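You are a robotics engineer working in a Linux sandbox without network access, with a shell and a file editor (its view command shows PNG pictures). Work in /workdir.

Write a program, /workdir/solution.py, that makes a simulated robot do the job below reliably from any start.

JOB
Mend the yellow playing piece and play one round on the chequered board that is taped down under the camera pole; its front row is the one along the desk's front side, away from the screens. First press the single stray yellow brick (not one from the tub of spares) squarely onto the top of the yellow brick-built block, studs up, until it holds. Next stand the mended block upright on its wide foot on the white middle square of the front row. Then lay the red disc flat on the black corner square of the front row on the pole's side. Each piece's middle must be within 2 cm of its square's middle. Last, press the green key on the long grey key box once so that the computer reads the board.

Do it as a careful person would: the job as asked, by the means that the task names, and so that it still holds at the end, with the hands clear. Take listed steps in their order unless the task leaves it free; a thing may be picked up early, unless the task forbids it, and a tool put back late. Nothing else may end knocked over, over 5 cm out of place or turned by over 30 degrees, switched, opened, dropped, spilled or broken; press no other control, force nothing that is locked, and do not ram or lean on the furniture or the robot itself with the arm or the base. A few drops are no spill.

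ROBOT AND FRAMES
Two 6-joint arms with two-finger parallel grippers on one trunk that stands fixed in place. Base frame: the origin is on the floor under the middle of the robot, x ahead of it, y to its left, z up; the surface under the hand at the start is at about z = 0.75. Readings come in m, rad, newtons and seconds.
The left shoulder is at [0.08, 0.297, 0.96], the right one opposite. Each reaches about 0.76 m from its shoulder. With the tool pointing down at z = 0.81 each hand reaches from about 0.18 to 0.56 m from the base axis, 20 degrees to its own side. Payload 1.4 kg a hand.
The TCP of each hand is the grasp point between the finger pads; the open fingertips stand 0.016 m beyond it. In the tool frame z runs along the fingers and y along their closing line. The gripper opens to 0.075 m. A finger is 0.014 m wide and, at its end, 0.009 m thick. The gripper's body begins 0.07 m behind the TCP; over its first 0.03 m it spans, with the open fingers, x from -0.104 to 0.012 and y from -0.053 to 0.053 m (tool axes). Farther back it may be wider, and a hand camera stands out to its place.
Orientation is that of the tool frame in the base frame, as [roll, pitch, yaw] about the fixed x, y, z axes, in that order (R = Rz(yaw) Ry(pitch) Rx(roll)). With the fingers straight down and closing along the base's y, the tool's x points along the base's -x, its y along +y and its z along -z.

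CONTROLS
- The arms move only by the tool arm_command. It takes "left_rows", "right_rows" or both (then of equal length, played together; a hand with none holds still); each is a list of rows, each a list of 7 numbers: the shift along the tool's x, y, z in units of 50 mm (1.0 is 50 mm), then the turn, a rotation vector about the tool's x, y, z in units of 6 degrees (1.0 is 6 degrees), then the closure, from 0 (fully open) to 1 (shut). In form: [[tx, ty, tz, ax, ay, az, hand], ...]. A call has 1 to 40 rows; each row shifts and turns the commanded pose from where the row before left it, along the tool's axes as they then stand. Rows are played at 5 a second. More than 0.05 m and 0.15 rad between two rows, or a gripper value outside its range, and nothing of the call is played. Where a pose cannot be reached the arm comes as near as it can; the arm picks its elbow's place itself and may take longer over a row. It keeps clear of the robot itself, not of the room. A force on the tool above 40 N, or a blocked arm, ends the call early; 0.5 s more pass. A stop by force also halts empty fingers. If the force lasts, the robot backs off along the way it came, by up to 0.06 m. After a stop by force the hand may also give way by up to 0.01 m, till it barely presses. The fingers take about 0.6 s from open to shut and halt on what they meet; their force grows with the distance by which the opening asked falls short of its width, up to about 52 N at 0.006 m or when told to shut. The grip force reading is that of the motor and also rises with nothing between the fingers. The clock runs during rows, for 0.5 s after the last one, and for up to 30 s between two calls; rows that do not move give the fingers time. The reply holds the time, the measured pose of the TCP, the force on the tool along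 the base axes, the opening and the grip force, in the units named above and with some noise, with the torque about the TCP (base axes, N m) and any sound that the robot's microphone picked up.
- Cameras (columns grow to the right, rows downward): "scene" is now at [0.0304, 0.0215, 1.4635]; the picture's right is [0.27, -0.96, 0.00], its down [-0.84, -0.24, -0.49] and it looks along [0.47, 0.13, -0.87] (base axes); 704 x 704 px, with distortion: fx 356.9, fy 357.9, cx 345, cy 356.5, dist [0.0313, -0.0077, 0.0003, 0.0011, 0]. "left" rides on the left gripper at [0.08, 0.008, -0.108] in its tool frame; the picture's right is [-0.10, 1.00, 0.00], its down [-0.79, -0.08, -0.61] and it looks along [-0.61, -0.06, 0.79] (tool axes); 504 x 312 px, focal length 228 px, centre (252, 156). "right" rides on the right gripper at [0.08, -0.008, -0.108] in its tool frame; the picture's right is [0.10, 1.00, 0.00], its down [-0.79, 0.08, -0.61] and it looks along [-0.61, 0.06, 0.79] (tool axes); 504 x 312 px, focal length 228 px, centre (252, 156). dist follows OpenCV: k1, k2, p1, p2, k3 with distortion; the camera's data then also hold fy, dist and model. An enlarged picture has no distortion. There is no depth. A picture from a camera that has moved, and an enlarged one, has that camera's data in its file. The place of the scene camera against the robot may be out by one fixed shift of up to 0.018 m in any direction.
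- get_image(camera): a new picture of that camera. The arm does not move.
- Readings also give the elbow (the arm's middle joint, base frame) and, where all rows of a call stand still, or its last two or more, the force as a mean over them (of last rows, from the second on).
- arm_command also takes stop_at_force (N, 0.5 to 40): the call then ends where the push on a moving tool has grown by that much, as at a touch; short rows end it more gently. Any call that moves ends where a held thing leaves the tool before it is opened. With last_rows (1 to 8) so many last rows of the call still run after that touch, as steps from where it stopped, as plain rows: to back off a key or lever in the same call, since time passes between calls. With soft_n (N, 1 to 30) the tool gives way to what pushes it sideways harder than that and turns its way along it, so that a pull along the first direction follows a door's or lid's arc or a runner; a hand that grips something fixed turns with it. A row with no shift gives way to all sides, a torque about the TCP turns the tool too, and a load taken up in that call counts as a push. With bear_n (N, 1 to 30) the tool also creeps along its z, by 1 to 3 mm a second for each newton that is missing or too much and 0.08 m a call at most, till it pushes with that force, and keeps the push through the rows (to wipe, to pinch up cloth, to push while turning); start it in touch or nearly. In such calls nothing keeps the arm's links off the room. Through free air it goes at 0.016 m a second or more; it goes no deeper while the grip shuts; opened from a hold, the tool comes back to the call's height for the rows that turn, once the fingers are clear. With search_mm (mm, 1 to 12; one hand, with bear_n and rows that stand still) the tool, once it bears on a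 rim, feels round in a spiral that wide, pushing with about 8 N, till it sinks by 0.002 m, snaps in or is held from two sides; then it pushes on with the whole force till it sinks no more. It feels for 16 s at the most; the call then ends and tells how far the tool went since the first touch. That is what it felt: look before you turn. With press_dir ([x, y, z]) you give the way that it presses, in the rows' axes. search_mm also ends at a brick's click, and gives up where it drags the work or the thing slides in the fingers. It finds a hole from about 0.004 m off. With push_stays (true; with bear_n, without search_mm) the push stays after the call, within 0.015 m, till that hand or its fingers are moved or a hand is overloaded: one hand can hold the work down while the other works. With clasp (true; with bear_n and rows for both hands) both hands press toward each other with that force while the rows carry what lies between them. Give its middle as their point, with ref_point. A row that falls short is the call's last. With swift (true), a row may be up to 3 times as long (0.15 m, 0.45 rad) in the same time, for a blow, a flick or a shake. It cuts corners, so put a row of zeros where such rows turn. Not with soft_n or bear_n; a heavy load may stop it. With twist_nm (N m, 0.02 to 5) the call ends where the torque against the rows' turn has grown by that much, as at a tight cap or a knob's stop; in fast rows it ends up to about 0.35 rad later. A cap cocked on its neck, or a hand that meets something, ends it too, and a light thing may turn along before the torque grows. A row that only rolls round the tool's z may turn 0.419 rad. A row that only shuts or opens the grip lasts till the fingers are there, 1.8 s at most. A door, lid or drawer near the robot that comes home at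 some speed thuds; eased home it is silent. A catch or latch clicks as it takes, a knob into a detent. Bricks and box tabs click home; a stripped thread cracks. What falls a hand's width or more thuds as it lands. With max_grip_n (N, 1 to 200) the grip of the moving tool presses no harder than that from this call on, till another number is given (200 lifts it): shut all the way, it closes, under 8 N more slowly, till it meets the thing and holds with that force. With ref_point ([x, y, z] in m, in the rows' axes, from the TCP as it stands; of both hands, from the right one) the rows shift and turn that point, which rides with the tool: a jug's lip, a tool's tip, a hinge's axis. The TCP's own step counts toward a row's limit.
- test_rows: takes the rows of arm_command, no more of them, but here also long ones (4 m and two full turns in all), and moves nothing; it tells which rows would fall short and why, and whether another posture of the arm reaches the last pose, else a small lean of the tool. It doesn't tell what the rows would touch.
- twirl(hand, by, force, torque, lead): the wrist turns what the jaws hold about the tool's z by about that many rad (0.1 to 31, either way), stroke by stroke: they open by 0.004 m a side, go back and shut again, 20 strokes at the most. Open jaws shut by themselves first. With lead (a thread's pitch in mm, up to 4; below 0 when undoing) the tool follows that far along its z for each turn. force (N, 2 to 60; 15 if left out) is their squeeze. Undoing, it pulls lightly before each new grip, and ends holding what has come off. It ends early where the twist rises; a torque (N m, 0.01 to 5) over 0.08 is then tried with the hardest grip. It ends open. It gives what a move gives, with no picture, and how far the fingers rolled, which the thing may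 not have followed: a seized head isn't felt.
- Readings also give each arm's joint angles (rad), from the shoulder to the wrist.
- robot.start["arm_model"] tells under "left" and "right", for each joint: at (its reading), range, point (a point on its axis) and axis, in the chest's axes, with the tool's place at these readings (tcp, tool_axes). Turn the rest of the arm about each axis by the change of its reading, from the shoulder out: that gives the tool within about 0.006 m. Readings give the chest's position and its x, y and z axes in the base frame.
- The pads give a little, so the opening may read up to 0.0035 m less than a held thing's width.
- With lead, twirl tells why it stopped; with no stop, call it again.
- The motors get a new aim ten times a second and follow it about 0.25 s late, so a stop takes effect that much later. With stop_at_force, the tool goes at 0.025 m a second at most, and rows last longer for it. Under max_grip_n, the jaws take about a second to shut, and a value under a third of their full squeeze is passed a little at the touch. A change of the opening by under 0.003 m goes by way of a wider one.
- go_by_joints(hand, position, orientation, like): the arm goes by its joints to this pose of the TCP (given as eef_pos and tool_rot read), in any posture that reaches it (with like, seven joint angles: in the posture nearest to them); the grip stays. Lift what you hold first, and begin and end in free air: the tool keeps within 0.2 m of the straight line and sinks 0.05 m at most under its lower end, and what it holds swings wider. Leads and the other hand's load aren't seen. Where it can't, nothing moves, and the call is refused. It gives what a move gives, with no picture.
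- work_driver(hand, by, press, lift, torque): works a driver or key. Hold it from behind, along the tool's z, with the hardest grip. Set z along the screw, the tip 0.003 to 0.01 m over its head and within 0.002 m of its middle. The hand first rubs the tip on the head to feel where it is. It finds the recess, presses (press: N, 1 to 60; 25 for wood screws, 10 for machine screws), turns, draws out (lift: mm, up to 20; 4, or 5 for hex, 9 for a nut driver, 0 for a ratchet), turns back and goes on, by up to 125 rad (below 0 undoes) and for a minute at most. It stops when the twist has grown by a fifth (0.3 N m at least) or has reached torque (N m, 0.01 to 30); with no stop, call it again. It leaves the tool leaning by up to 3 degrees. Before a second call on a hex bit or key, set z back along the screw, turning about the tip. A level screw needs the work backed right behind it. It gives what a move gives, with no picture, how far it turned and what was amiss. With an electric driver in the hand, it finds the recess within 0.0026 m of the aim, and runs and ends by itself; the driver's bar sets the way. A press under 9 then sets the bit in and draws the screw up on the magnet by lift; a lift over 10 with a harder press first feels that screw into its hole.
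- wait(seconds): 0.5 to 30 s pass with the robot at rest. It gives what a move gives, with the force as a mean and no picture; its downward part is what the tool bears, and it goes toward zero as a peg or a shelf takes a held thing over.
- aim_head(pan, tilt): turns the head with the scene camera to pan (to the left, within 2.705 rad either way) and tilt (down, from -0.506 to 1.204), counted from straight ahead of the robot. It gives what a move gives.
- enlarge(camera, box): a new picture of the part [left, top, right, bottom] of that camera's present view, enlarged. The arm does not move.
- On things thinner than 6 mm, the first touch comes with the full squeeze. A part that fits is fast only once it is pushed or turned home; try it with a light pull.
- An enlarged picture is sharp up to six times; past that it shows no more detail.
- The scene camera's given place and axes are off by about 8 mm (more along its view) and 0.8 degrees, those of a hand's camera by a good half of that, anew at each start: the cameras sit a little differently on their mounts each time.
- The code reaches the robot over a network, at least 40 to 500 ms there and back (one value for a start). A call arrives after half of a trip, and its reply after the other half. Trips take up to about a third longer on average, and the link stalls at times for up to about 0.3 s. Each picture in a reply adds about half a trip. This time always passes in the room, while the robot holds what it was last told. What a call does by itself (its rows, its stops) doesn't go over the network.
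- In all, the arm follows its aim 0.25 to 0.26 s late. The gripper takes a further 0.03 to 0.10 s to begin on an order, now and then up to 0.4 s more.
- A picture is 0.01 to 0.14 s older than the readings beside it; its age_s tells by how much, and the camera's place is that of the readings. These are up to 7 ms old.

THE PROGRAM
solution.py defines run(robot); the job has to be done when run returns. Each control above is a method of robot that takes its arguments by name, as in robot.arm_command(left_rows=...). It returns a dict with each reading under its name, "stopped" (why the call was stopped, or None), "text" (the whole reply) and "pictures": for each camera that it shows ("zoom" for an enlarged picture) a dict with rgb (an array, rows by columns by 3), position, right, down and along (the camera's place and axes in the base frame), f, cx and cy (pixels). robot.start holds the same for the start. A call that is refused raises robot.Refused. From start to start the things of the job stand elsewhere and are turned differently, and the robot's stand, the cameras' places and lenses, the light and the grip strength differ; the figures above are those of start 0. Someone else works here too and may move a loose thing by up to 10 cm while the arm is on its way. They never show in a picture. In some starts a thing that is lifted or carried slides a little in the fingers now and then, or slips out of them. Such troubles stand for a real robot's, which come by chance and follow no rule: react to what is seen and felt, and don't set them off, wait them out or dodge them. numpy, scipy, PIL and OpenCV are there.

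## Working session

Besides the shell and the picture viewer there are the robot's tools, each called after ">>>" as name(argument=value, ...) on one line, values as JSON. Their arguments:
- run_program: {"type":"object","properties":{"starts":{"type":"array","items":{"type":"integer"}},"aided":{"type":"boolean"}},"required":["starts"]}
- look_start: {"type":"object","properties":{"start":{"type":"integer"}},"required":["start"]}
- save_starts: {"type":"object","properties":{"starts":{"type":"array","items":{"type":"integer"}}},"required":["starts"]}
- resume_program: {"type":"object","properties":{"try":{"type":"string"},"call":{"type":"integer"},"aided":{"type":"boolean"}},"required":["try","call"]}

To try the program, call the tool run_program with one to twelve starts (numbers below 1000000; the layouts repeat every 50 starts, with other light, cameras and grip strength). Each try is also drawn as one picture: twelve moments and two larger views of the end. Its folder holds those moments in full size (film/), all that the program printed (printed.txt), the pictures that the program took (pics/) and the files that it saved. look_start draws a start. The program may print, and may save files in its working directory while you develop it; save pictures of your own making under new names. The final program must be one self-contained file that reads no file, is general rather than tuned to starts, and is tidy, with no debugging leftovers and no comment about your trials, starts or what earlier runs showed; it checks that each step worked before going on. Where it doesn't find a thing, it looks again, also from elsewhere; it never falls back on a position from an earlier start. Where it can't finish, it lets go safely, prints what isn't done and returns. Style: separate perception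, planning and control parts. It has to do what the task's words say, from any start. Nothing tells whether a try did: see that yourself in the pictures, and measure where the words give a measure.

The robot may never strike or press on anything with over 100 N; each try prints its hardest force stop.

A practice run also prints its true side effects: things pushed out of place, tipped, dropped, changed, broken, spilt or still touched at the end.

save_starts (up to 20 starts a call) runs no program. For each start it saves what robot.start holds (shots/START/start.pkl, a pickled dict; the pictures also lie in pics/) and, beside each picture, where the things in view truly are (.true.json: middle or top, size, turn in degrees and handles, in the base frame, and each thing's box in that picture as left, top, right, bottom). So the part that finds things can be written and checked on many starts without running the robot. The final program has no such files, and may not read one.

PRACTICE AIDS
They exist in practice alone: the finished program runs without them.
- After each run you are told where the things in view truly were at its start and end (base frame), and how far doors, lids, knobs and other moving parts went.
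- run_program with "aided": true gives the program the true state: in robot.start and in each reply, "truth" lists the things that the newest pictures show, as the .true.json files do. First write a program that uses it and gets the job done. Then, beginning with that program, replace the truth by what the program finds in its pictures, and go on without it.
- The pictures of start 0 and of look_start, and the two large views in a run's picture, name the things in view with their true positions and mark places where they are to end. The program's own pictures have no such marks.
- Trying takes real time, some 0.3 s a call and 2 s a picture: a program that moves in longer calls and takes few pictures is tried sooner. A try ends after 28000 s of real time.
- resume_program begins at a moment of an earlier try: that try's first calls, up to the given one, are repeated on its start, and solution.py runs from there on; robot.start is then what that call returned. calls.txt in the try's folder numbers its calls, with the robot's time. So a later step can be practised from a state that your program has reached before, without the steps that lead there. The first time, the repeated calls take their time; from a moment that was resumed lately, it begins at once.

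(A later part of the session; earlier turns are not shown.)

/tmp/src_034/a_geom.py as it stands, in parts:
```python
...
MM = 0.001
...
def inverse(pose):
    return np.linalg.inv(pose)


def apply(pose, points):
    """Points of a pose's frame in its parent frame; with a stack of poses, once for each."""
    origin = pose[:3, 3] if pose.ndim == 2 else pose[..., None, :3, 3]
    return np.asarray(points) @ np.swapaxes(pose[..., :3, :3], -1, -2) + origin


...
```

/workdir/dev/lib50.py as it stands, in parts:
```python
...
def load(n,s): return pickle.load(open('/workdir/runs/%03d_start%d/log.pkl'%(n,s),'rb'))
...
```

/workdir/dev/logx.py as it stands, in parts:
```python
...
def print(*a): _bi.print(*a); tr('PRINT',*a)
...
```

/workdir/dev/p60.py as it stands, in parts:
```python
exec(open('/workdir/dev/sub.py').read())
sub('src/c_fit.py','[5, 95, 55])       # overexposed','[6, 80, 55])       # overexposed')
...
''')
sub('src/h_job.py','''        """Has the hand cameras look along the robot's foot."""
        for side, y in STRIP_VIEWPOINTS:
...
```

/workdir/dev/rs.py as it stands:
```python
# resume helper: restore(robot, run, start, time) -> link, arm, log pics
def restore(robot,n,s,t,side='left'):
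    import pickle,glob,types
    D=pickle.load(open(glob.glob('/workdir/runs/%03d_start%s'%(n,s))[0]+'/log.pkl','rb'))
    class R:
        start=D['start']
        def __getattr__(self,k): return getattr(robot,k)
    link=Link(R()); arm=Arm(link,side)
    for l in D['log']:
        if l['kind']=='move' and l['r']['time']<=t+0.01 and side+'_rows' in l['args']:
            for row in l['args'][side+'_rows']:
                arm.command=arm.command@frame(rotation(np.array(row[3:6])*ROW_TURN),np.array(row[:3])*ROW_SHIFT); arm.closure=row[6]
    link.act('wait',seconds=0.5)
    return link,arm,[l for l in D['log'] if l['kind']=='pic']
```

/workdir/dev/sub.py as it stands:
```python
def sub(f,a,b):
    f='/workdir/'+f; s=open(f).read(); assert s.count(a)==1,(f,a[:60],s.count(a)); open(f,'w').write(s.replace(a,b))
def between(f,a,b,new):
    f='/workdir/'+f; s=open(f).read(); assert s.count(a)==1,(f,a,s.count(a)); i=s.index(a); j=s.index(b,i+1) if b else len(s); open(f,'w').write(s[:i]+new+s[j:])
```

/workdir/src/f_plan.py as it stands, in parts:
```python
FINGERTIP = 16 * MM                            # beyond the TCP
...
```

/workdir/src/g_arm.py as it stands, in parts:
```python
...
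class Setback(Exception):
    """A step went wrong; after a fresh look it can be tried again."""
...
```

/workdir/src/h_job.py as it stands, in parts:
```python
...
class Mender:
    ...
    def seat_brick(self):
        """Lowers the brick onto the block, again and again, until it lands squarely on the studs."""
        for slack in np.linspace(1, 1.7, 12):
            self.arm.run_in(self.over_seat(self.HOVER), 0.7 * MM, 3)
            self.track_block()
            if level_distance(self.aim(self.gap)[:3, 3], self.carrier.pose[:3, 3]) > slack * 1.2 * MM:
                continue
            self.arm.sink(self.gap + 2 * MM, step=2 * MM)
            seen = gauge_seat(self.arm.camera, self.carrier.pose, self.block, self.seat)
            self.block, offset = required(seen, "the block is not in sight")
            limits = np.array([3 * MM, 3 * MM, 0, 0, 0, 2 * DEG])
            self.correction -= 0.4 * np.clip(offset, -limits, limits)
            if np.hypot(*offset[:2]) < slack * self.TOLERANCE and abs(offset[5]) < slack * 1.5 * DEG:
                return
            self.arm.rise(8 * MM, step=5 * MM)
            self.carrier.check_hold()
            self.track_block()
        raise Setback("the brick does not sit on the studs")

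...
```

```bash
cd /workdir; grep -B24 -A12 "Setback" runs/059_start119/trace.txt | cut -c1-170;  grep -B8 -A3 "Setback" runs/059_start101/trace.txt | cut -c1-200
```

```text
 p51 find_pieces e155 o0.92 up1.0 MENDED 0.61 [534.   71.6 743.2   0.    0.  150.3]
 p52 find_pieces DISC NONE []
 p53 find_pieces e79 o0.95 up1.0 DISC 0.90 [323.9 107.5 756.5   0.   -0.    0. ]
explain_fits mended block [527.   70.7 753.   -0.   -0.  150.3]; disc [326.6 108.3 750.   -0.    0.    0. ]
plan_transfer disc right m1.06 w49 hold [ -0.   32.9 -64.7] goal [526.7   7.3 753.   -0.    0.  -14.6]
  m166 r travel<sight t246 [325.1 105.1 828.3] F0.9 op63.1   
 p55 sight_piece e69 o0.95 up1.0 DISC 0.87 [322.5 120.1 764.6   3.5  -1.2   0.1]
  m169 r straddle<grip t248 [320.5 114.2 831.5] F-2.7 op63.1   
  m170 r descend<run_in t250 [319.8 115.4 800.2] F2.4 op63.1   
  m171 r descend<run_in t252 [319.  113.6 790.8] F2.2 op63.1   
 p56 track_piece e57 o0.92 up1.0 DISC 0.82 [321.4 118.9 763.5   4.2  -1.8   0.1]
  m173 r sink<straddle t254 [319.6 113.5 779.5] F4.3 op63.1   
 p57 track_piece e57 o0.91 up1.0 DISC 0.80 [321.9 118.4 763.1   3.9  -1.2   0.1]
  m175 r sink<straddle t255 [319.3 113.7 779.3] F5.6 op63.0   
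  m176 r set_opening<grip t257 [319.8 115.9 779.2] F4.2 op48.2   
  m177 r rise<pick_up t259 [316.8 112.1 810.1] F-3.3 op48.2   
 p58 gauge_hold edges DISC 0.68 [319.  114.4 793.5   2.9  -0.4   0.2]
 p58 gauge_hold e37 o0.93 up1.0 DISC 0.67 [318.3 113.8 793.7   2.6  -0.9   0.2]
gauge_hold [ -7.8  -1.1 -15.   -0.   33.1 -64.8]
  m179 r travel<carry_over t263 [521.4  14.5 810.5] F0.6 op48.2   
 p59 gauge_hold edges DISC 0.81 [524.6  15.9 791.2  -0.2  -1.6 -14.4]
gauge_hold [ -8.7  -1.1 -17.5  -0.   32.8 -64.7]
 p60 place board BOARD 0.90 [586.9  72.9 769.3   2.7  -2.6   1.8]
  m182 r descend<run_in t266 [529.4   7.2 817.3] F-0.4 op37.0 stopped in row 8 (right hand): the held thing left the tool; the commanded pose is now the measured one  
PRINT Setback: stopped in row 8 (right hand): the held thing left the tool; the commanded pose is now the measured one
  m183 r rise<give_up t268 [526.6   5.6 830.7] F-2.4 op12.2   
  m184 r set_opening<let_go t270 [526.7   6.  831.5] F-2.0 op21.3   
  m185 r rise<release t272 [523.8   3.9 884.9] F-3.0 op21.3   
  m186 r travel<park t278 [ 258.5 -378.2  972.7] F1.0 op21.3   
 p62 find_pieces BRICK NONE ['0.47', '0.48', '0.54', '0.53']
 p62 find_pieces BLOCK NONE ['0.43', '0.45', '0.47', '0.44']
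 p62 find_pieces e160 o0.92 up1.0 MENDED 0.60 [531.6  78.6 743.2   0.   -0.  150.3]
 p63 find_pieces DISC NONE []
 p64 find_pieces e72 o0.95 up1.0 DISC 0.85 [518.1  12.  765.2   0.   -0.    0. ]
explain_fits mended block [524.5  77.8 753.   -0.    0.  150.3]; disc [526.7  11.9 753.   -0.    0.    0. ]
plan_transfer disc left m0.95 w49 hold [-0.  24.2 62.4] goal [524.3  14.4 753.   -0.    0.    0.4]
  m193 l travel<sight t288 [524.3  16.3 834.3] F-0.6 op63.4   
plan_transfer disc left m1.11 w49 hold [ -0.   19.6 -15.9] goal [479.1 107.3 753.    0.    0.  -73.6]
  m125 r travel<sight t205 [312.4 -69.6 829.2] F0.3 op62.8   
 p47 sight_piece e71 o0.95 up1.0 DISC 0.89 [213.4 -52.1 756.9   0.9   3.2  -0. ]
  m128 r straddle<grip t208 [216.2 -49.9 829.8] F-1.9 op62.8   
  m129 r descend<run_in t210 [217.5 -46.7 792.1] F1.5 op62.8   
  m130 r descend<run_in t213 [215.7 -50.6 783. ] F1.5 op62.8   
 p48 track_piece e51 o0.96 up1.0 DISC 0.92 [211.9 -56.2 753.2   0.9   3.2  -0. ]
  m132 r descend<run_in t215 [214.  -52.8 782.7] F-0.2 op62.8   (row 5: the arm would meet the robot's body; short by 0.004 m and 0.0 rad)
PRINT Setback: the right arm cannot go there
  m133 r rise<recover t217 [223.6 -34.5 845.5] F-1.7 op62.8   
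  m134 r travel<park t224 [ 262.  -380.9  971.9] F1.2 op62.8   
 p50 find_pieces BRICK NONE ['0.56', '0.53', '0.51', '0.53']
```

```bash
cd /workdir; python3 - <<'E'
import glob,re,numpy as np
np.set_printoptions(precision=1,suppress=True,linewidth=200)
R=[]
for f in sorted(glob.glob('runs/05[0-9]_*/trace.txt')):
    L=open(f).read().split('\n'); H=[]; w=None; last=-9
    for i,l in enumerate(L):
        if 'rise<pick_up' in l: H=[]; w=l.split('op')[-1].strip()
        if l.startswith('gauge_hold [') : H.append([float(x) for x in l[12:-1].split()])
        if 'press<press_home' in l and i>last+1 and H:
            snap=any('snap' in x for x in L[i:i+5]); h=np.array(H); R.append((f[5:18],w,h[-1,[0,2,4]],snap,h[:,2]))
        if 'press<press_home' in l: last=i
R.sort(key=lambda r:-r[2][1])
for r in R[:16]: print(*r)
print('...'); 
for r in R[-5:]: print(*r)
print('no snap'); 
for r in R:
    if not r[3]: print(*r)
print(len(R))
E
```

```text
059_start194/ 14.4 [ -1.5 -14.9   0.9] False [-16.  -14.1 -14.9]
059_start194/ 14.4 [ -1.4 -14.9  -0.1] False [-16.  -14.1 -14.9 -14.9 -14.9]
059_start194/ 14.4 [ -1.2 -15.1  -0.5] False [-16.  -14.1 -14.9 -14.9 -14.9 -15.5 -15.1 -15.1]
059_start194/ 14.4 [ -1.1 -15.4  -0.2] False [-16.  -14.1 -14.9 -14.9 -14.9 -15.5 -15.1 -15.1 -15.4 -15.4]
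055_start117/ 14.5 [  2.8 -19.  -11.5] True [-19.  -18.9 -19. ]
055_start123/ 14.3 [  1.4 -19.2  -0.9] True [-18.5 -19.2 -19.2]
056_start154/ 14.2 [  0.7 -19.3  -0.1] False [-19.9 -19.9 -19.3]
055_start113/ 14.1 [  3.3 -19.5 -11.6] True [-19.8 -19.5 -19.5 -19.5]
055_start132/ 30.3 [ -3.5 -19.7  19.5] True [-17.6 -19.6 -19.7]
058_start184/ 14.6 [  1.6 -19.7  -0.4] True [-19.3 -19.7 -19.7]
056_start159/ 30.8 [  1.9 -19.8   1.1] True [-19.6 -19.4 -19.8]
057_start168/ 30.5 [  0.8 -19.8   0.9] True [-20.6 -20.6 -21.  -19.8]
057_start178/ 14.7 [  1.7 -19.8  -0.1] True [-19.  -19.8 -20.  -19.8]
058_start183/ 30.3 [  2.9 -19.9  -5.3] True [-19.9 -19.8 -19.9]
055_start111/ 30.3 [ -4.5 -20.   19.1] True [-19.9 -19.7 -19.9 -20. ]
055_start124/ 30.2 [ -2.6 -20.   22.5] True [-19.8 -19.4 -20. ]
...
059_start102/ 14.2 [  1.5 -21.7  -1.1] True [-21.7 -21.5 -21.7]
057_start165/ 14.4 [ -0.6 -22.    9.6] True [-20.9 -21.6 -22. ]
058_start185/ 14.2 [ -1.3 -22.    4.3] True [-20.  -20.9 -22. ]
056_start153/ 14.2 [  3.4 -22.9  -1.3] True [-21.1 -22.1 -22.9]
057_start176/ 14.4 [  1.2 -23.3   3.8] True [-21.4 -21.7 -22.5 -20.7 -22.7 -20.3 -22.5 -23.3]
no snap
059_start194/ 14.4 [ -1.5 -14.9   0.9] False [-16.  -14.1 -14.9]
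059_start194/ 14.4 [ -1.4 -14.9  -0.1] False [-16.  -14.1 -14.9 -14.9 -14.9]
059_start194/ 14.4 [ -1.2 -15.1  -0.5] False [-16.  -14.1 -14.9 -14.9 -14.9 -15.5 -15.1 -15.1]
059_start194/ 14.4 [ -1.1 -15.4  -0.2] False [-16.  -14.1 -14.9 -14.9 -14.9 -15.5 -15.1 -15.1 -15.4 -15.4]
056_start154/ 14.2 [  0.7 -19.3  -0.1] False [-19.9 -19.9 -19.3]
058_start181/ 14.3 [  0.5 -20.   -0.3] False [-19.8 -19.7 -20.7 -20. ]
059_start192/ 30.3 [ -4.7 -20.3  16.9] False [-19.8 -20.4 -20.3]
056_start152/ 30.5 [  0.9 -20.5   2.3] False [-19.9 -19.9 -20.5]
056_start156/ 14.3 [ -3.5 -21.   23.6] False [-24.2 -23.1 -20.6 -20.5 -21. ]
058_start186/ 14.6 [  3.4 -21.2  -0.5] False [-20.2 -19.6 -21.2]
056_start157/ 14.4 [ -3.3 -21.5  14.7] False [-21.4 -19.8 -21.5]
055_start93/t 30.4 [  3.3 -21.7   1.4] False [-20.7 -21.3 -21.7]
69
```

```bash
cd /workdir; cat > dev/p61.py <<'E'
exec(open('/workdir/dev/sub.py').read())
sub('src/h_job.py','''        """Lowers the brick onto the block, again and again, until it lands squarely on the studs."""
''','''        """Lowers the brick onto the block, again and again, until it lands squarely on the studs."""
        if apply(inverse(self.carrier.grasp.hold), Z * FINGERTIP)[2] < 1 * MM:
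            raise Setback("the brick sits so deep in the fingers that their tips would land on the block")
''')
E
python3 dev/p61.py; cat dev/mkf.py; ls dev/*.py | tr '\n' ' '; python3 - <<'E'
import glob,re,numpy as np
# head position against hand sighting
n=0
for f in sorted(glob.glob('/workdir/runs/0[3-5][0-9]_*/trace.txt')):
    L=open(f).read().split('\n'); P={}
    for l in L:
        if l.startswith('explain_fits') and '[' in l:
            P={}
            for part in l[13:].split(';'):
                m=re.match(r'\s*([a-z ]+) \[([^\]]*)\]',part)
                if m: P[m[1]]=np.array([float(x) for x in m[2].split()])[:2]
        m=re.match(r' p\d+ sight_piece e\d+ \S+ \S+ (\w+) \S+ \[([^\]]*)\]',l)
        if m:
            k={'BRICK':'brick','BLOCK':'block','MENDED':'mended block','DISC':'disc'}[m[1]]
            if k in P:
                n+=1; d=np.linalg.norm(np.array([float(x) for x in m[2].split()])[:2]-P.pop(k))
                if d>32: print(f[14:28],k,'%.0f'%d)
print(n)
E
```

```text
# mkf.py start:scenario ... : builds solution.py with injected faults (practice only)
import sys,pickle,glob,numpy as np,subprocess
T={}
for a in sys.argv[1:]:
    s,sc=a.split(':'); S=pickle.load(open('/workdir/shots/%s/start.pkl'%s,'rb')); T[sc+'@'+s]=list(map(float,np.r_[S['left_eef_pos'],S['right_eef_pos']]))
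open('/workdir/dev/xf_gen.py','w').write('_TABLE=%r\n'%T+open('/workdir/dev/xf.py').read())
subprocess.run('cd /workdir; cat src/*.py dev/xf_gen.py dev/logx.py > solution.py',shell=True)
dev/an1.py dev/an2.py dev/an3.py dev/e1.py dev/e2.py dev/exp.py dev/fing.py dev/fing2.py dev/fing3.py dev/fit.py dev/fit2.py dev/kin.py dev/lay.py dev/ld.py dev/lib.py dev/lib50.py dev/logx.py dev/mkf.py dev/mont.py dev/p60.py dev/p61.py dev/pl.py dev/reg.py dev/rp.py dev/rs.py dev/seat.py dev/sub.py dev/summ.py dev/t1.py dev/t10.py dev/t11.py dev/t12.py dev/t13.py dev/t14.py dev/t15.py dev/t16.py dev/t17.py dev/t18.py dev/t19.py dev/t2.py dev/t20.py dev/t21.py dev/t22.py dev/t23.py dev/t24.py dev/t25.py dev/t26.py dev/t27.py dev/t28.py dev/t29.py dev/t3.py dev/t30.py dev/t31.py dev/t32.py dev/t33.py dev/t4.py dev/t40.py dev/t41.py dev/t42.py dev/t43.py dev/t5.py dev/t50.py dev/t51.py dev/t52.py dev/t53.py dev/t54.py dev/t55.py dev/t56.py dev/t6.py dev/t60.py dev/t61.py dev/t62.py dev/t63.py dev/t64.py dev/t65.py dev/t66.py dev/t7.py dev/t8.py dev/t9.py dev/v.py dev/w.py dev/x0.py dev/x1.py dev/x2.py dev/x20.py dev/x21.py dev/x22.py dev/x3.py dev/x30.py dev/x31.py dev/x32.py dev/x4.py dev/x5.py dev/x50.py dev/x51.py dev/x52.py dev/x53.py dev/x6.py dev/xf.py dev/xf_gen.py 030_start32/tr brick 34
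030_start32/tr block 33
030_start32/tr mended block 38
030_start61/tr block 35
033_start52/tr mended block 35
033_start69/tr disc 35
045_start82/tr brick 41
045_start82/tr block 39
055_start111/t brick 37
055_start111/t block 41
055_start132/t block 32
058_start184/t block 44
058_start184/t brick 45
058_start184/t block 44
700
```

```bash
cd /workdir; cat dev/xf.py; grep -l "FAULT\|INJECT" runs/*/trace.txt | tail -30
```

```text
_SC={}
_run0=run
def run(robot):
    k=np.r_[robot.start['left_eef_pos'],robot.start['right_eef_pos']]
    name=min(_TABLE,key=lambda n:np.linalg.norm(k-_TABLE[n])); print('SCENARIO',name); _SC['todo']=name.split('@')[0].split('+')
    _run0(robot)
def _take(prefix):
    for s in _SC['todo']:
        if s.startswith(prefix): _SC['todo'].remove(s); print('INJECT',s); return s
_holds=Mender.holds
def holds(self):
    if _take('hang'):
        self.arm.rise(13*MM,step=5*MM); raise Setback('injected')
    return _holds(self)
Mender.holds=holds
_seat=Mender.seat_brick
def seat_brick(self):
    _seat(self)
    if _take('loose'):
        self.carrier.release(); raise Setback('injected')
Mender.seat_brick=seat_brick
_co=Carrier.carry_over
def carry_over(self,goal,obstacles,height=CARRY_HEIGHT):
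    s=_take('slip'+self.piece.name[:2])
    if not s:
        s=_take('tip'+self.piece.name[:2])
        if not s: return _co(self,goal,obstacles,height)
        # drop it tipped by so many degrees about the tool's y
        a=float(s[5:]); self.arm.move(self.arm.command@turn(Y*a*DEG)); self.arm.set_opening(self.grasp.width+20*MM); self.arm.rise(20*MM); self.arm.closure=1.0
        raise Setback('injected')
    _SC['slip']=(self.arm,float(s[6:])/100,self.grasp.width); return _co(self,goal,obstacles,height)
Carrier.carry_over=carry_over
_act0=Link.act
def act(self,control,**k):
    if 'slip' not in _SC: return _act0(self,control,**k)
    arm,share,w=_SC.pop('slip'); key=arm.side+'_rows'; rows=k[key]; n=int(share*(len(rows)-2)); rows=rows[:n+2]
    for r in rows[n:]: r[6]=1-(w+10*MM)/FULL_OPENING
    k[key]=rows; r=dict(_act0(self,control,**k)); r['stopped']='injected slip'; _act0(self,'arm_command',**{key:[[0]*6+[rows[-1][6]]]}); return r
Link.act=act
_ap=Mender.approach
def approach(self,obstacles):
    _ap(self,obstacles)
    s=_take('heap')
    if s:   # heapX,Y,Z,YAW: let the brick go so far off its seat
        x,y,z,a=map(float,s[4:].split(','))
        self.arm.move(self.carrier.tool_for(self.block@self.seat@shift(np.array([x,y,12])*MM)@turn(Z*a*DEG)))
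        self.arm.run_in(self.carrier.tool_for(self.block@self.seat@shift(np.array([x,y,z])*MM)@turn(Z*a*DEG)))
        self.carrier.release(); raise Setback('injected')
Mender.approach=approach
_wo=Job.work_on
def work_on(self,piece):
    if piece is MENDED and 'stop' in _SC['todo']: self.key_pressed=True; raise Setback('stop after mending')
    return _wo(self,piece)
Job.work_on=work_on
MOST_STEPS=8
runs/031_start36/trace.txt
runs/031_start9/trace.txt
runs/035_start10/trace.txt
runs/035_start17/trace.txt
runs/035_start18/trace.txt
runs/035_start21/trace.txt
runs/035_start23/trace.txt
runs/035_start28/trace.txt
runs/035_start5/trace.txt
runs/035_start8/trace.txt
runs/040_start10/trace.txt
runs/040_start12/trace.txt
runs/040_start17/trace.txt
runs/040_start23/trace.txt
runs/040_start26/trace.txt
runs/040_start3/trace.txt
runs/040_start31/trace.txt
runs/040_start8/trace.txt
runs/041_start1/trace.txt
runs/041_start14/trace.txt
runs/041_start20/trace.txt
runs/041_start22/trace.txt
runs/041_start29/trace.txt
runs/041_start3/trace.txt
runs/041_start5/trace.txt
runs/041_start8/trace.txt
runs/044_start1/trace.txt
runs/044_start20/trace.txt
runs/044_start27/trace.txt
runs/044_start8/trace.txt
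```

```bash
cd /workdir; ls shots/3 shots/3/pics 2>/dev/null | head -20; python3 - <<'E'
import glob,re,json,numpy as np
def truth(s):
    T={}
    for f in glob.glob('/workdir/shots/%d/**/*.true.json'%(s%50),recursive=True):
        J=json.load(open(f))
        for t in (J if isinstance(J,list) else J.get('things',J.get('truth',[]))):
            if 'middle' in t: T[t['name']]=np.array(t['middle'][:2])*1e3
    return T
print(truth(3).keys())
n=0
for f in sorted(glob.glob('/workdir/runs/0[3-5][0-9]_*/trace.txt')):
    s=int(f.split('start')[1].split('/')[0].split('_')[0]); T=truth(s)
    for l in open(f):
        if l.startswith('explain_fits') and '[' in l:
            P={}
            for part in l[13:].split(';'):
                m=re.match(r'\s*([a-z ]+) \[([^\]]*)\]',part)
                if m: P[m[1]]=np.array([float(x) for x in m[2].split()])[:2]
            d={k:P[k]-T[t] for k,t in(('brick','top brick'),('block','middle brick'),('disc','disc')) if k in P and t in T}
            if len(d)>1:
                n+=1; a=np.array(list(d.values())); sp=np.linalg.norm(a[:,None]-a[None],axis=2).max()
                if sp>18: print(f[14:28],{k:v.round() for k,v in d.items()})
            break
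print(n)
E
```

```text
shots/3:
pics
start.pkl

shots/3/pics:
000_left.json
000_left.png
000_left.true.json
000_right.json
000_right.png
000_right.true.json
000_scene.json
000_scene.png
000_scene.true.json
dict_keys([])
0
```

```bash
cd /workdir; head -c 500 shots/3/pics/000_scene.true.json; echo; python3 - <<'E'
import glob,re,json,numpy as np
def truth(s):
    T={}
    for f in glob.glob('/workdir/shots/%d/pics/*.true.json'%(s%50)):
        J=json.load(open(f))
        it=J.items() if isinstance(J,dict) else [(t.get('name') or t.get('thing'),t) for t in J]
        for k,t in it:
            if isinstance(t,list):
                for u in t:
                    if isinstance(u,dict) and 'middle' in u: T[u.get('name')]=np.array(u['middle'][:2])*1e3
            elif isinstance(t,dict) and 'middle' in t: T[k]=np.array(t['middle'][:2])*1e3
    return T
print(truth(3).keys())
n=0
for f in sorted(glob.glob('/workdir/runs/0[3-5][0-9]_*/trace.txt')):
    s=int(f.split('start')[1].split('/')[0].split('_')[0]); T=truth(s)
    for l in open(f):
        if l.startswith('explain_fits') and '[' in l:
            P={}
            for part in l[13:].split(';'):
                m=re.match(r'\s*([a-z ]+) \[([^\]]*)\]',part)
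                if m: P[m[1]]=np.array([float(x) for x in m[2].split()])[:2]
            d={k:P[k]-T[t] for k,t in(('brick','top brick'),('block','middle brick'),('disc','disc')) if k in P and t in T}
            if len(d)>1:
                n+=1; a=np.array(list(d.values())); sp=np.linalg.norm(a[:,None]-a[None],axis=2).max()
                if sp>18: print(f[14:28],{k:v.round() for k,v in d.items()})
            break
print(n)
E
```

```text
{"time_s": 0.0, "things": [{"name": "middle brick", "centre": [0.264, 0.198, 0.774], "size": [0.032, 0.016, 0.01], "yaw": -85.0, "tilt": 0, "foot_top_z": [0.769, 0.779], "box": [256, 361, 270, 369]}, {"name": "block", "centre": [0.256, 0.197, 0.755], "size": [0.032, 0.016, 0.01], "yaw": -85.0, "tilt": 0, "foot_top_z": [0.75, 0.76], "box": [258, 367, 272, 375]}, {"name": "front centre square", "top": [0.529, 0.163, 0.753], "size": [0.058, 0.059], "yaw": -90.0}, {"name": "disc", "centre": [0.29, -
dict_keys([])
0
```

```bash
cd /workdir; cat > dev/t67.py <<'E'
import glob,re,json,numpy as np
def truth(s):
    return {t['name']:np.array(t['centre'][:2])*1e3 for f in glob.glob('/workdir/shots/%d/pics/*.true.json'%(s%50)) for t in json.load(open(f))['things'] if 'centre' in t}
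n=0
for f in sorted(glob.glob('/workdir/runs/0[3-9][0-9]_*/trace.txt')):
    s=int(f.split('start')[1].split('/')[0].split('_')[0]); T=truth(s)
    for l in open(f):
        if l.startswith('explain_fits') and '[' in l:
            P={}
            for part in l[13:].split(';'):
                m=re.match(r'\s*([a-z ]+) \[([^\]]*)\]',part)
                if m: P[m[1]]=np.array([float(x) for x in m[2].split()])[:2]
            d={k:P[k]-T[t] for k,t in(('brick','top brick'),('block','middle brick'),('disc','disc')) if k in P and t in T}
            if len(d)>1:
                n+=1; a=np.array(list(d.values())); sp=np.linalg.norm(a[:,None]-a[None],axis=2).max()
                if sp>18: print(f[14:28],{k:v.round() for k,v in d.items()})
            break
print(n)
E
python3 dev/t67.py
```

```text
032_start28/tr {'brick': array([ 0., 45.]), 'block': array([ 4., -4.]), 'disc': array([ 8., -5.])}
033_start52/tr {'brick': array([ 11., -18.]), 'block': array([17.,  2.]), 'disc': array([ 11., -16.])}
044_start2/tra {'brick': array([-12.,  -4.]), 'block': array([18.,  2.]), 'disc': array([-14.,  -2.])}
056_start152/t {'brick': array([ 2., -5.]), 'block': array([17.,  5.]), 'disc': array([ 5., -3.])}
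059_start102/t {'brick': array([-7., -4.]), 'block': array([16., -0.]), 'disc': array([-5., -2.])}
149
```

```bash
cd /workdir; wc -l src/*.py; diff -r src old/src_059; cat dev/mk.sh; ls runs | tail -5
```

```text
  100 src/a_geom.py
  181 src/b_shapes.py
  360 src/c_fit.py
  270 src/d_find.py
   89 src/e_chain.py
  284 src/f_plan.py
  244 src/g_arm.py
  412 src/h_job.py
 1940 total
diff -r src/h_job.py old/src_059/h_job.py
154,155d153
<         if apply(inverse(self.carrier.grasp.hold), Z * FINGERTIP)[2] < 1 * MM:
<             raise Setback("the brick sits so deep in the fingers that their tips would land on the block")
#!/bin/bash
# mk.sh [experiment] : builds solution.py (with the logger)
cd /workdir; cat src/*.py ${1:+dev/rs.py dev/$1} dev/logx.py > solution.py; python3 -c "import ast;ast.parse(open('solution.py').read())"
059_start192
059_start194
059_start195
059_start196
059_start198
```

```bash
cd /workdir; cat src/h_job.py
```

```text
LOOK_HEIGHT, CARRY_HEIGHT = 60 * MM, 35 * MM
FIRM_GRIP, GENTLE_GRIP = 200, 20                               # N
BRICK_FORCES = (14, 16, 17, 17)                                # N; bricks come apart under much more
KEY_FORCE = 5                                                  # N


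class Carrier:
    """Picks up one piece with one arm, carries it and sets it down."""

    def __init__(self, arm, piece, grasp):
        self.arm, self.piece, self.grasp = arm, piece, grasp
        self.looks = piece                     # the shape that the camera looks for until the piece is held
        self.refuge = None                     # while the piece is held: where to set it down after a setback

    @property
    def pose(self):
        """The pose of the piece in the fingers."""
        return self.arm.pose @ self.grasp.hold

    @property
    def holding(self):
        return self.refuge is not None and self.arm.opening > self.grasp.width - 5 * MM

    def tool_for(self, pose):
        return pose @ inverse(self.grasp.hold)

    def tool_over(self, pose):
        """The tool's pose from which the hand camera has the piece in good view."""
        height = LOOK_HEIGHT - TIP_HEIGHTS[self.piece] * is_upright(pose)
        return self.arm.chain.within_limits(raised(self.tool_for(pose), height))

    def sight(self, pose, obstacles):
        """Brings the open fingers over the piece and returns its pose as the hand camera sees it."""
        arm, piece, tool = self.arm, self.piece, self.tool_over(pose)
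        opening = self.grasp.width + 2 * FINGER_PLAY
        if piece is DISC and not shows_tilt(piece, pose, (tool @ arm.camera.mount)[:3, 3]):
            beside = np.array([tool @ shift(Y * 90 * MM * side) for side in (-1, 1)])
            tool = beside[comfort(arm.chain, beside, opening, obstacles).argmax()]
        arm.travel(tool, obstacles, opening=opening)
        return required(sight_piece(arm.camera, self.looks, pose), f"the {piece.name} is not where it was")

    def track(self, pose):
        return required(track_piece(self.arm.camera, self.looks, [pose]), f"the {self.piece.name} is not where it was")

    def straddle(self, pose):
        """Lowers the open fingers on either side of the piece, watching it. Returns its pose."""
        arm, piece = self.arm, self.piece
        up = piece.settled(pose, np.zeros(3))[2, :3]
        depth = ((piece.corners - apply(inverse(self.grasp.hold), Z * FINGERTIP)) @ up).max()
        arm.move(self.tool_over(pose))
        for _ in range(3):
            arm.run_in(self.tool_for(pose @ shift(up * (depth + 7 * MM))), 1.5 * MM)
            pose = self.track(pose)
            offset = (inverse(pose) @ self.pose)[:3, 3]
            miss = np.linalg.norm(np.cross(offset, up))
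            if miss < 2.5 * MM:
                break
        if miss > FINGER_PLAY - 2 * MM:
            raise Setback(f"the fingers do not come over the {piece.name}")
        arm.sink(offset @ up)
        pose = self.track(pose)
        arm.sink(max((inverse(pose) @ self.pose)[:3, 3] @ up, 0))
        return pose

    def grip(self, pose, force):
        """Shuts the fingers on the piece that was sighted and returns its pose."""
        pose = self.straddle(pose)
        self.arm.set_opening(0, max_grip_n=force)
        if abs(self.arm.opening - self.grasp.width) > 5 * MM:
            raise Setback(f"the fingers missed the {self.piece.name}")
        return pose

    def pick_up(self, pose, refuge=None):
        pose = self.grip(pose, FIRM_GRIP if self.piece is BRICK else GENTLE_GRIP)
        self.refuge = pose if refuge is None else refuge
        self.arm.rise(CARRY_HEIGHT)
        self.check_hold()

    def check_hold(self):
        """Measures anew how the piece sits in the fingers, where it may have slid."""
        if not self.holding:
            raise Setback(f"the {self.piece.name} slipped out of the fingers")
        hold = gauge_hold(self.arm.camera, self.arm.pose, self.piece, self.grasp)
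        self.grasp = self.grasp._replace(hold=required(hold, f"the {self.piece.name} is askew in the fingers"))

    def carry_over(self, goal, obstacles, height=CARRY_HEIGHT):
        self.arm.travel(shift(Z * height) @ self.tool_for(goal), obstacles, apply(self.grasp.hold, self.piece.corners))
        self.check_hold()

    def set_down(self, goal, doubt=0.0):
        """Sets the piece down at a goal whose height may be off by `doubt`."""
        self.arm.run_in(self.tool_for(shift(Z * (6 * MM + doubt)) @ goal))
        self.arm.touch_down(26 * MM + 2 * doubt)
        self.release()

    def release(self):
        self.refuge = None
        self.arm.let_go()
        self.arm.rise(LOOK_HEIGHT)

    def give_up(self, obstacles):
        """Sets a piece that is still held down on its refuge. The brick may have the block hanging from it."""
        self.arm.rise(20 * MM)
        if self.holding:
            self.arm.travel(raised(self.tool_for(self.refuge), 55 * MM), obstacles,
                            apply(self.grasp.hold, self.piece.corners))
            self.set_down(self.refuge, BLOCK.height + 5 * MM)
        else:
            self.release()


class Mender:
    """Sets the held brick on the block's studs and presses it home."""

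    HOVER, TOLERANCE = 4.5 * MM, 0.8 * MM
    SIGHT_BIAS = 1.6 * MM                      # by which a block that the brick half hides is seen too high

    def __init__(self, carrier, block, seat):
        self.carrier, self.arm, self.block, self.seat = carrier, carrier.arm, block, seat
        self.correction = np.zeros(6)

    @property
    def gap(self):
        """The height of the brick over its seat."""
        return (inverse(self.block @ self.seat) @ self.carrier.pose)[2, 3]

    def aim(self, height):
        """Where the brick should be at a height over its seat."""
        return self.block @ self.seat @ displaced(shift(Z * height), self.correction)

    def over_seat(self, height):
        return self.carrier.tool_for(self.aim(height))

    def track_block(self, *other_guesses):
        """Finds the block anew."""
        seen = track_piece(self.arm.camera, BLOCK, [self.block, *other_guesses], BRICK.placed(self.carrier.pose))
        sight = apply(required(seen, "the block is not where it was"), Z * BLOCK.height) - self.arm.camera.pose[:3, 3]
        self.block = shift(sight * self.SIGHT_BIAS / max(-sight[2], 0.4 * np.linalg.norm(sight))) @ seen

    def approach(self, obstacles):
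        """Carries the brick to just beyond the block, where it hides less of it, and then over it."""
        beyond = -unit(self.over_seat(0)[:3, 0] * [1, 1, 0]) * 10 * MM
        self.carrier.carry_over(shift(beyond) @ self.block @ self.seat, obstacles, 25 * MM)
        seen = sight_piece(self.arm.camera, BLOCK, self.block, BRICK.placed(self.carrier.pose))
        self.block = required(seen, "the block is not where it was")
        self.arm.run_in(self.over_seat(12 * MM))
        self.carrier.check_hold()
        self.track_block()

    def seat_brick(self):
        """Lowers the brick onto the block, again and again, until it lands squarely on the studs."""
        if apply(inverse(self.carrier.grasp.hold), Z * FINGERTIP)[2] < 1 * MM:
            raise Setback("the brick sits so deep in the fingers that their tips would land on the block")
        for slack in np.linspace(1, 1.7, 12):
            self.arm.run_in(self.over_seat(self.HOVER), 0.7 * MM, 3)
            self.track_block()
            if level_distance(self.aim(self.gap)[:3, 3], self.carrier.pose[:3, 3]) > slack * 1.2 * MM:
                continue
            self.arm.sink(self.gap + 2 * MM, step=2 * MM)
            seen = gauge_seat(self.arm.camera, self.carrier.pose, self.block, self.seat)
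            self.block, offset = required(seen, "the block is not in sight")
            limits = np.array([3 * MM, 3 * MM, 0, 0, 0, 2 * DEG])
            self.correction -= 0.4 * np.clip(offset, -limits, limits)
            if np.hypot(*offset[:2]) < slack * self.TOLERANCE and abs(offset[5]) < slack * 1.5 * DEG:
                return
            self.arm.rise(8 * MM, step=5 * MM)
            self.carrier.check_hold()
            self.track_block()
        raise Setback("the brick does not sit on the studs")

    def holds(self):
        """Lifts the brick a little and looks whether the block comes along. If so, sets the two down as they stood."""
        self.carrier.check_hold()
        standing = self.carrier.pose
        self.arm.rise(13 * MM, step=5 * MM)
        self.carrier.check_hold()
        self.track_block(self.carrier.pose @ inverse(self.seat))
        if self.gap > 3.5 * MM:
            return False
        self.carrier.set_down(standing)
        return True

    def press_home(self):
        """Seats the brick and presses it, harder each time, until it holds."""
        for force in BRICK_FORCES:
            self.seat_brick()
            self.arm.press(force)
            if self.holds():
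                return
        raise Setback("the brick does not hold")


VIEWPOINTS = [(0.0, 1.0, 0.38), (0.5, 0.95, 0.38), (-0.5, 0.95, 0.38), (0.0, 1.2, 0.25)]   # pan, tilt, hands' y
STRIP_VIEWPOINTS = [("left", 0.2), ("left", 0.04), ("right", -0.2), ("right", -0.04)]      # arm, hand's y
HEAD_ERROR = 45 * MM                           # a piece that is farther from where the head saw it has been moved
MOST_STEPS = 24


class Job:
    """Looks at the desk, does the first step that is still open, and looks again."""

    def __init__(self, robot):
        self.link = Link(robot)
        self.head = HeadCamera(self.link)
        self.arms = {side: Arm(self.link, side) for side in ("left", "right")}
        self.layout = Layout({side: arm.chain for side, arm in self.arms.items()})
        self.carrier = None
        self.brick_holds = self.key_pressed = False
        self.stack_is_askew = False            # a hand has not found the brick on the block as neatly as the head had
        self.laid = set()                      # the pieces that were set down on the board, not dropped there

    def park(self, aside=VIEWPOINTS[0][2], leaving=None):
        """Takes the hands up and out of the head camera's way."""
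        for arm in self.arms.values():
            y = np.sign(arm.chain.turret[1]) * aside
            goal = tool_pose([0.26, y, 0.97], np.arctan2(y - arm.chain.turret[1], 0.2))
            if arm.side != leaving and np.linalg.norm(difference(goal, arm.command)) > 0.01:
                arm.travel(goal, self.layout.obstacles())

    def head_views(self, viewpoints=VIEWPOINTS):
        for pan, tilt, aside in viewpoints:
            self.park(aside)
            self.head.aim(pan, tilt)
            yield self.head

    def strip_views(self):
        """Has the hand cameras look along the robot's foot, past shut fingers and between open ones."""
        for (side, y), opening in itertools.product(STRIP_VIEWPOINTS, (0, FULL_OPENING)):
            self.park(leaving=side)
            self.arms[side].travel(tool_pose([0.26, y, 0.88], -np.sign(y) * np.pi / 2), self.layout.obstacles(),
                                   opening=opening)
            yield self.arms[side].camera

    def search(self, find, complaint):
        """What `find` gives from the first of the head's viewpoints at which it gives anything."""
        finds = (find(camera) for camera in self.head_views())
        return required(next((found for found in finds if found is not None), None), complaint)

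    def survey(self):
        """Finds the board, its front row, the pole and the green key."""
        layout = self.layout
        board = self.head.calibrate(self.search(find_taped_board, "the taped board was not found"))
        layout.keys = self.search(find_green_key, "the green key was not found")
        layout.board = facing_front(board, layout.keys)
        layout.pole = self.search(lambda camera: find_pole(camera.look(), layout.board), "the pole was not found")

    def inspect(self):
        """Finds the loose pieces as they lie now, from as many viewpoints as it takes."""
        priors, fits = {(BRICK, BLOCK, DISC): 0}, []
        if self.layout.tried[BRICK] and not self.stack_is_askew:
            priors[MENDED, DISC] = 50 if self.brick_holds else -10
        self.stack_is_askew = False
        for find, cameras, wanted in ((find_pieces, self.head_views(VIEWPOINTS[:1]), in_plain_sight),
                                      (find_pieces, self.strip_views(), in_blind_strip),
                                      (find_pieces, self.head_views(VIEWPOINTS[1:]), in_plain_sight),
                                      (find_heap, self.head_views(), in_plain_sight)):
            for camera in cameras:
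                fits += find(camera, self.layout.board, wanted)
                pieces = explain_fits(fits, priors)
                if pieces is not None:
                    self.layout.pieces = pieces
                    self.brick_holds &= MENDED in pieces
                    return
        raise Setback("not all of the pieces were found")

    def align(self, expected, sighted):
        """Shifts all that the head has seen and will see toward where a hand found a piece. Returns the shift."""
        miss = difference(sighted, expected)[:3] * (X + Y)
        step = shift(0.6 * miss * (np.linalg.norm(miss) < HEAD_ERROR))
        self.head.offset = step @ self.head.offset
        self.layout.displace(step)
        return step

    def work_on(self, piece):
        """Takes a piece to its goal or, where that needs preparing, moves a piece aside."""
        layout = self.layout
        transfer, final = layout.next_transfer(piece)
        required(transfer, f"the {piece.name} cannot be taken to its place")
        layout.tried[transfer.piece].append(transfer)
        self.laid.discard(transfer.piece)
        self.park(leaving=transfer.side)
        self.carrier = Carrier(self.arms[transfer.side], transfer.piece, transfer.grasp)
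        if transfer.piece not in layout.pieces:
            return self.prove_stack(transfer)
        self.carrier.looks = layout.looks_of(transfer.piece)
        pose = self.carrier.sight(layout.pieces[transfer.piece], layout.obstacles())
        goal = self.align(layout.pieces[transfer.piece], pose) @ transfer.goal
        carry = self.move_aside if not final else self.mend if piece is BRICK else self.place
        carry(pose, goal)

    def move_aside(self, pose, goal):
        """Takes a piece to a free spot. There the hand will misjudge the desk's slant about as much as here."""
        carrier, piece = self.carrier, self.carrier.piece
        goal = turned_about(goal, piece.slant(pose) - piece.slant(self.layout.pieces[piece]), goal[:3, 3])
        carrier.pick_up(pose, goal)
        carrier.carry_over(goal, self.layout.obstacles(piece))
        carrier.set_down(goal, 20 * MM)

    def mend(self, pose, goal):
        block = self.layout.pieces[BLOCK]
        self.carrier.pick_up(pose)
        mender = Mender(self.carrier, block, inverse(block) @ goal)
        mender.approach(self.layout.obstacles(BRICK))
        mender.press_home()
        self.brick_holds = True

    def prove_stack(self, transfer):
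        """Takes hold of the brick where it is on the block, and presses it home unless it holds already."""
        grasp = transfer.grasp._replace(hold=transfer.grasp.hold @ inverse(BRICK_SEAT))
        stack = Carrier(self.carrier.arm, MENDED, grasp)
        try:
            block = stack.grip(stack.sight(self.layout.pieces[MENDED], self.layout.obstacles()), FIRM_GRIP)
        except Setback:
            self.stack_is_askew = True
            raise
        self.carrier.refuge = transfer.goal
        mender = Mender(self.carrier, block, BRICK_SEAT)
        if not mender.holds():
            mender.press_home()
        self.brick_holds = True

    def place(self, pose, goal):
        """Takes a piece to the board and sets it down on it as the hand camera sees it."""
        carrier, piece, board = self.carrier, self.carrier.piece, self.layout.board
        on_board = inverse(board) @ goal
        others = [solid for other, place in self.layout.pieces.items() if other is not piece
                  for solid in other.placed(place)]
        carrier.pick_up(pose)
        carrier.carry_over(goal, self.layout.obstacles(piece))
        for spreads in ((15, 20, 25, 30, 30), (6, 15)):
            view = carrier.arm.camera.look(hidden=piece.placed(carrier.pose) + others)
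            board = required(fit_board(view, board, np.array(spreads) * MM), "the hand camera does not see the board")
            carrier.arm.run_in(carrier.tool_for(shift(Z * 25 * MM) @ board @ on_board), tries=1)
        carrier.check_hold()
        carrier.set_down(board @ on_board)
        self.laid.add(piece)

    def press_key(self):
        layout = self.layout
        layout.keys = keys = self.search(find_green_key, "the green key was not found")
        merit, side, tool = plan_key_press(layout.chains, apply(keys, Z * KEY_HEIGHT), layout.obstacles(KEYS))
        if merit < 0:
            raise Setback("the green key is out of reach")
        arm, on_keys = self.arms[side], inverse(keys) @ tool
        arm.travel(shift(Z * LOOK_HEIGHT) @ tool, layout.obstacles(), opening=0, max_grip_n=GENTLE_GRIP)
        for height in np.array([30, 10, 10, 10, 10]) * MM:
            keys = required(sight_keys(arm.camera, keys), "the green key is not where it was")
            offset = (inverse(keys) @ arm.pose - on_keys)[:3, 3]
            if np.hypot(*offset[:2]) < 3.5 * MM and offset[2] < 18 * MM:
                break
            arm.run_in(keys @ shift(Z * height) @ on_keys)
        else:
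            raise Setback("the fingertips do not come over the green key")
        self.key_pressed = arm.tap(offset[2])
        if not self.key_pressed:
            raise Setback("the green key did not click")
        arm.press(KEY_FORCE)
        arm.rise(LOOK_HEIGHT + 20 * MM)

    def open_steps(self):
        """The steps that are not done, each with the call that does it."""
        placed = set(filter(self.layout.is_placed, self.laid))
        steps = [("press the brick onto the block", lambda: self.work_on(BRICK), self.brick_holds),
                 ("stand the block on its square", lambda: self.work_on(MENDED), MENDED in placed),
                 ("lay the disc on its square", lambda: self.work_on(DISC), DISC in placed),
                 ("press the green key", self.press_key, self.key_pressed)]
        return [(name, call) for name, call, done in steps if not done]

    def recover(self):
        """Sets down anything held and lifts the hands off the desk."""
        if self.carrier is not None and self.carrier.refuge is not None:
            self.carrier.give_up(self.layout.obstacles(self.carrier.piece))
        for arm in self.arms.values():
            arm.let_go()
            if arm.pose[2, 3] < DESK_LEVEL + 0.08:
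                arm.rise(LOOK_HEIGHT)

    def advance(self):
        """Does the first step that is still open. Returns whether there is more to do."""
        self.recover()
        if self.layout.pole is None:
            self.survey()
        self.inspect()
        steps = self.open_steps()
        if not steps or self.key_pressed:
            return False
        steps[0][1]()
        return True

    def withdraw(self):
        self.recover()
        self.park()


def persist(action, rounds):
    """Repeats an action, through setbacks, until it has no more to do or the rounds are used up."""
    for _ in range(rounds):
        try:
            if not action():
                return
        except Setback as setback:
            print(f"Setback: {setback}")


def run(robot):
    job = Job(robot)
    persist(job.advance, MOST_STEPS)
    persist(job.withdraw, 3)
    left = [name for name, _ in job.open_steps()]
    print("Not done: " + "; ".join(left) if left else "All steps are done.")
```

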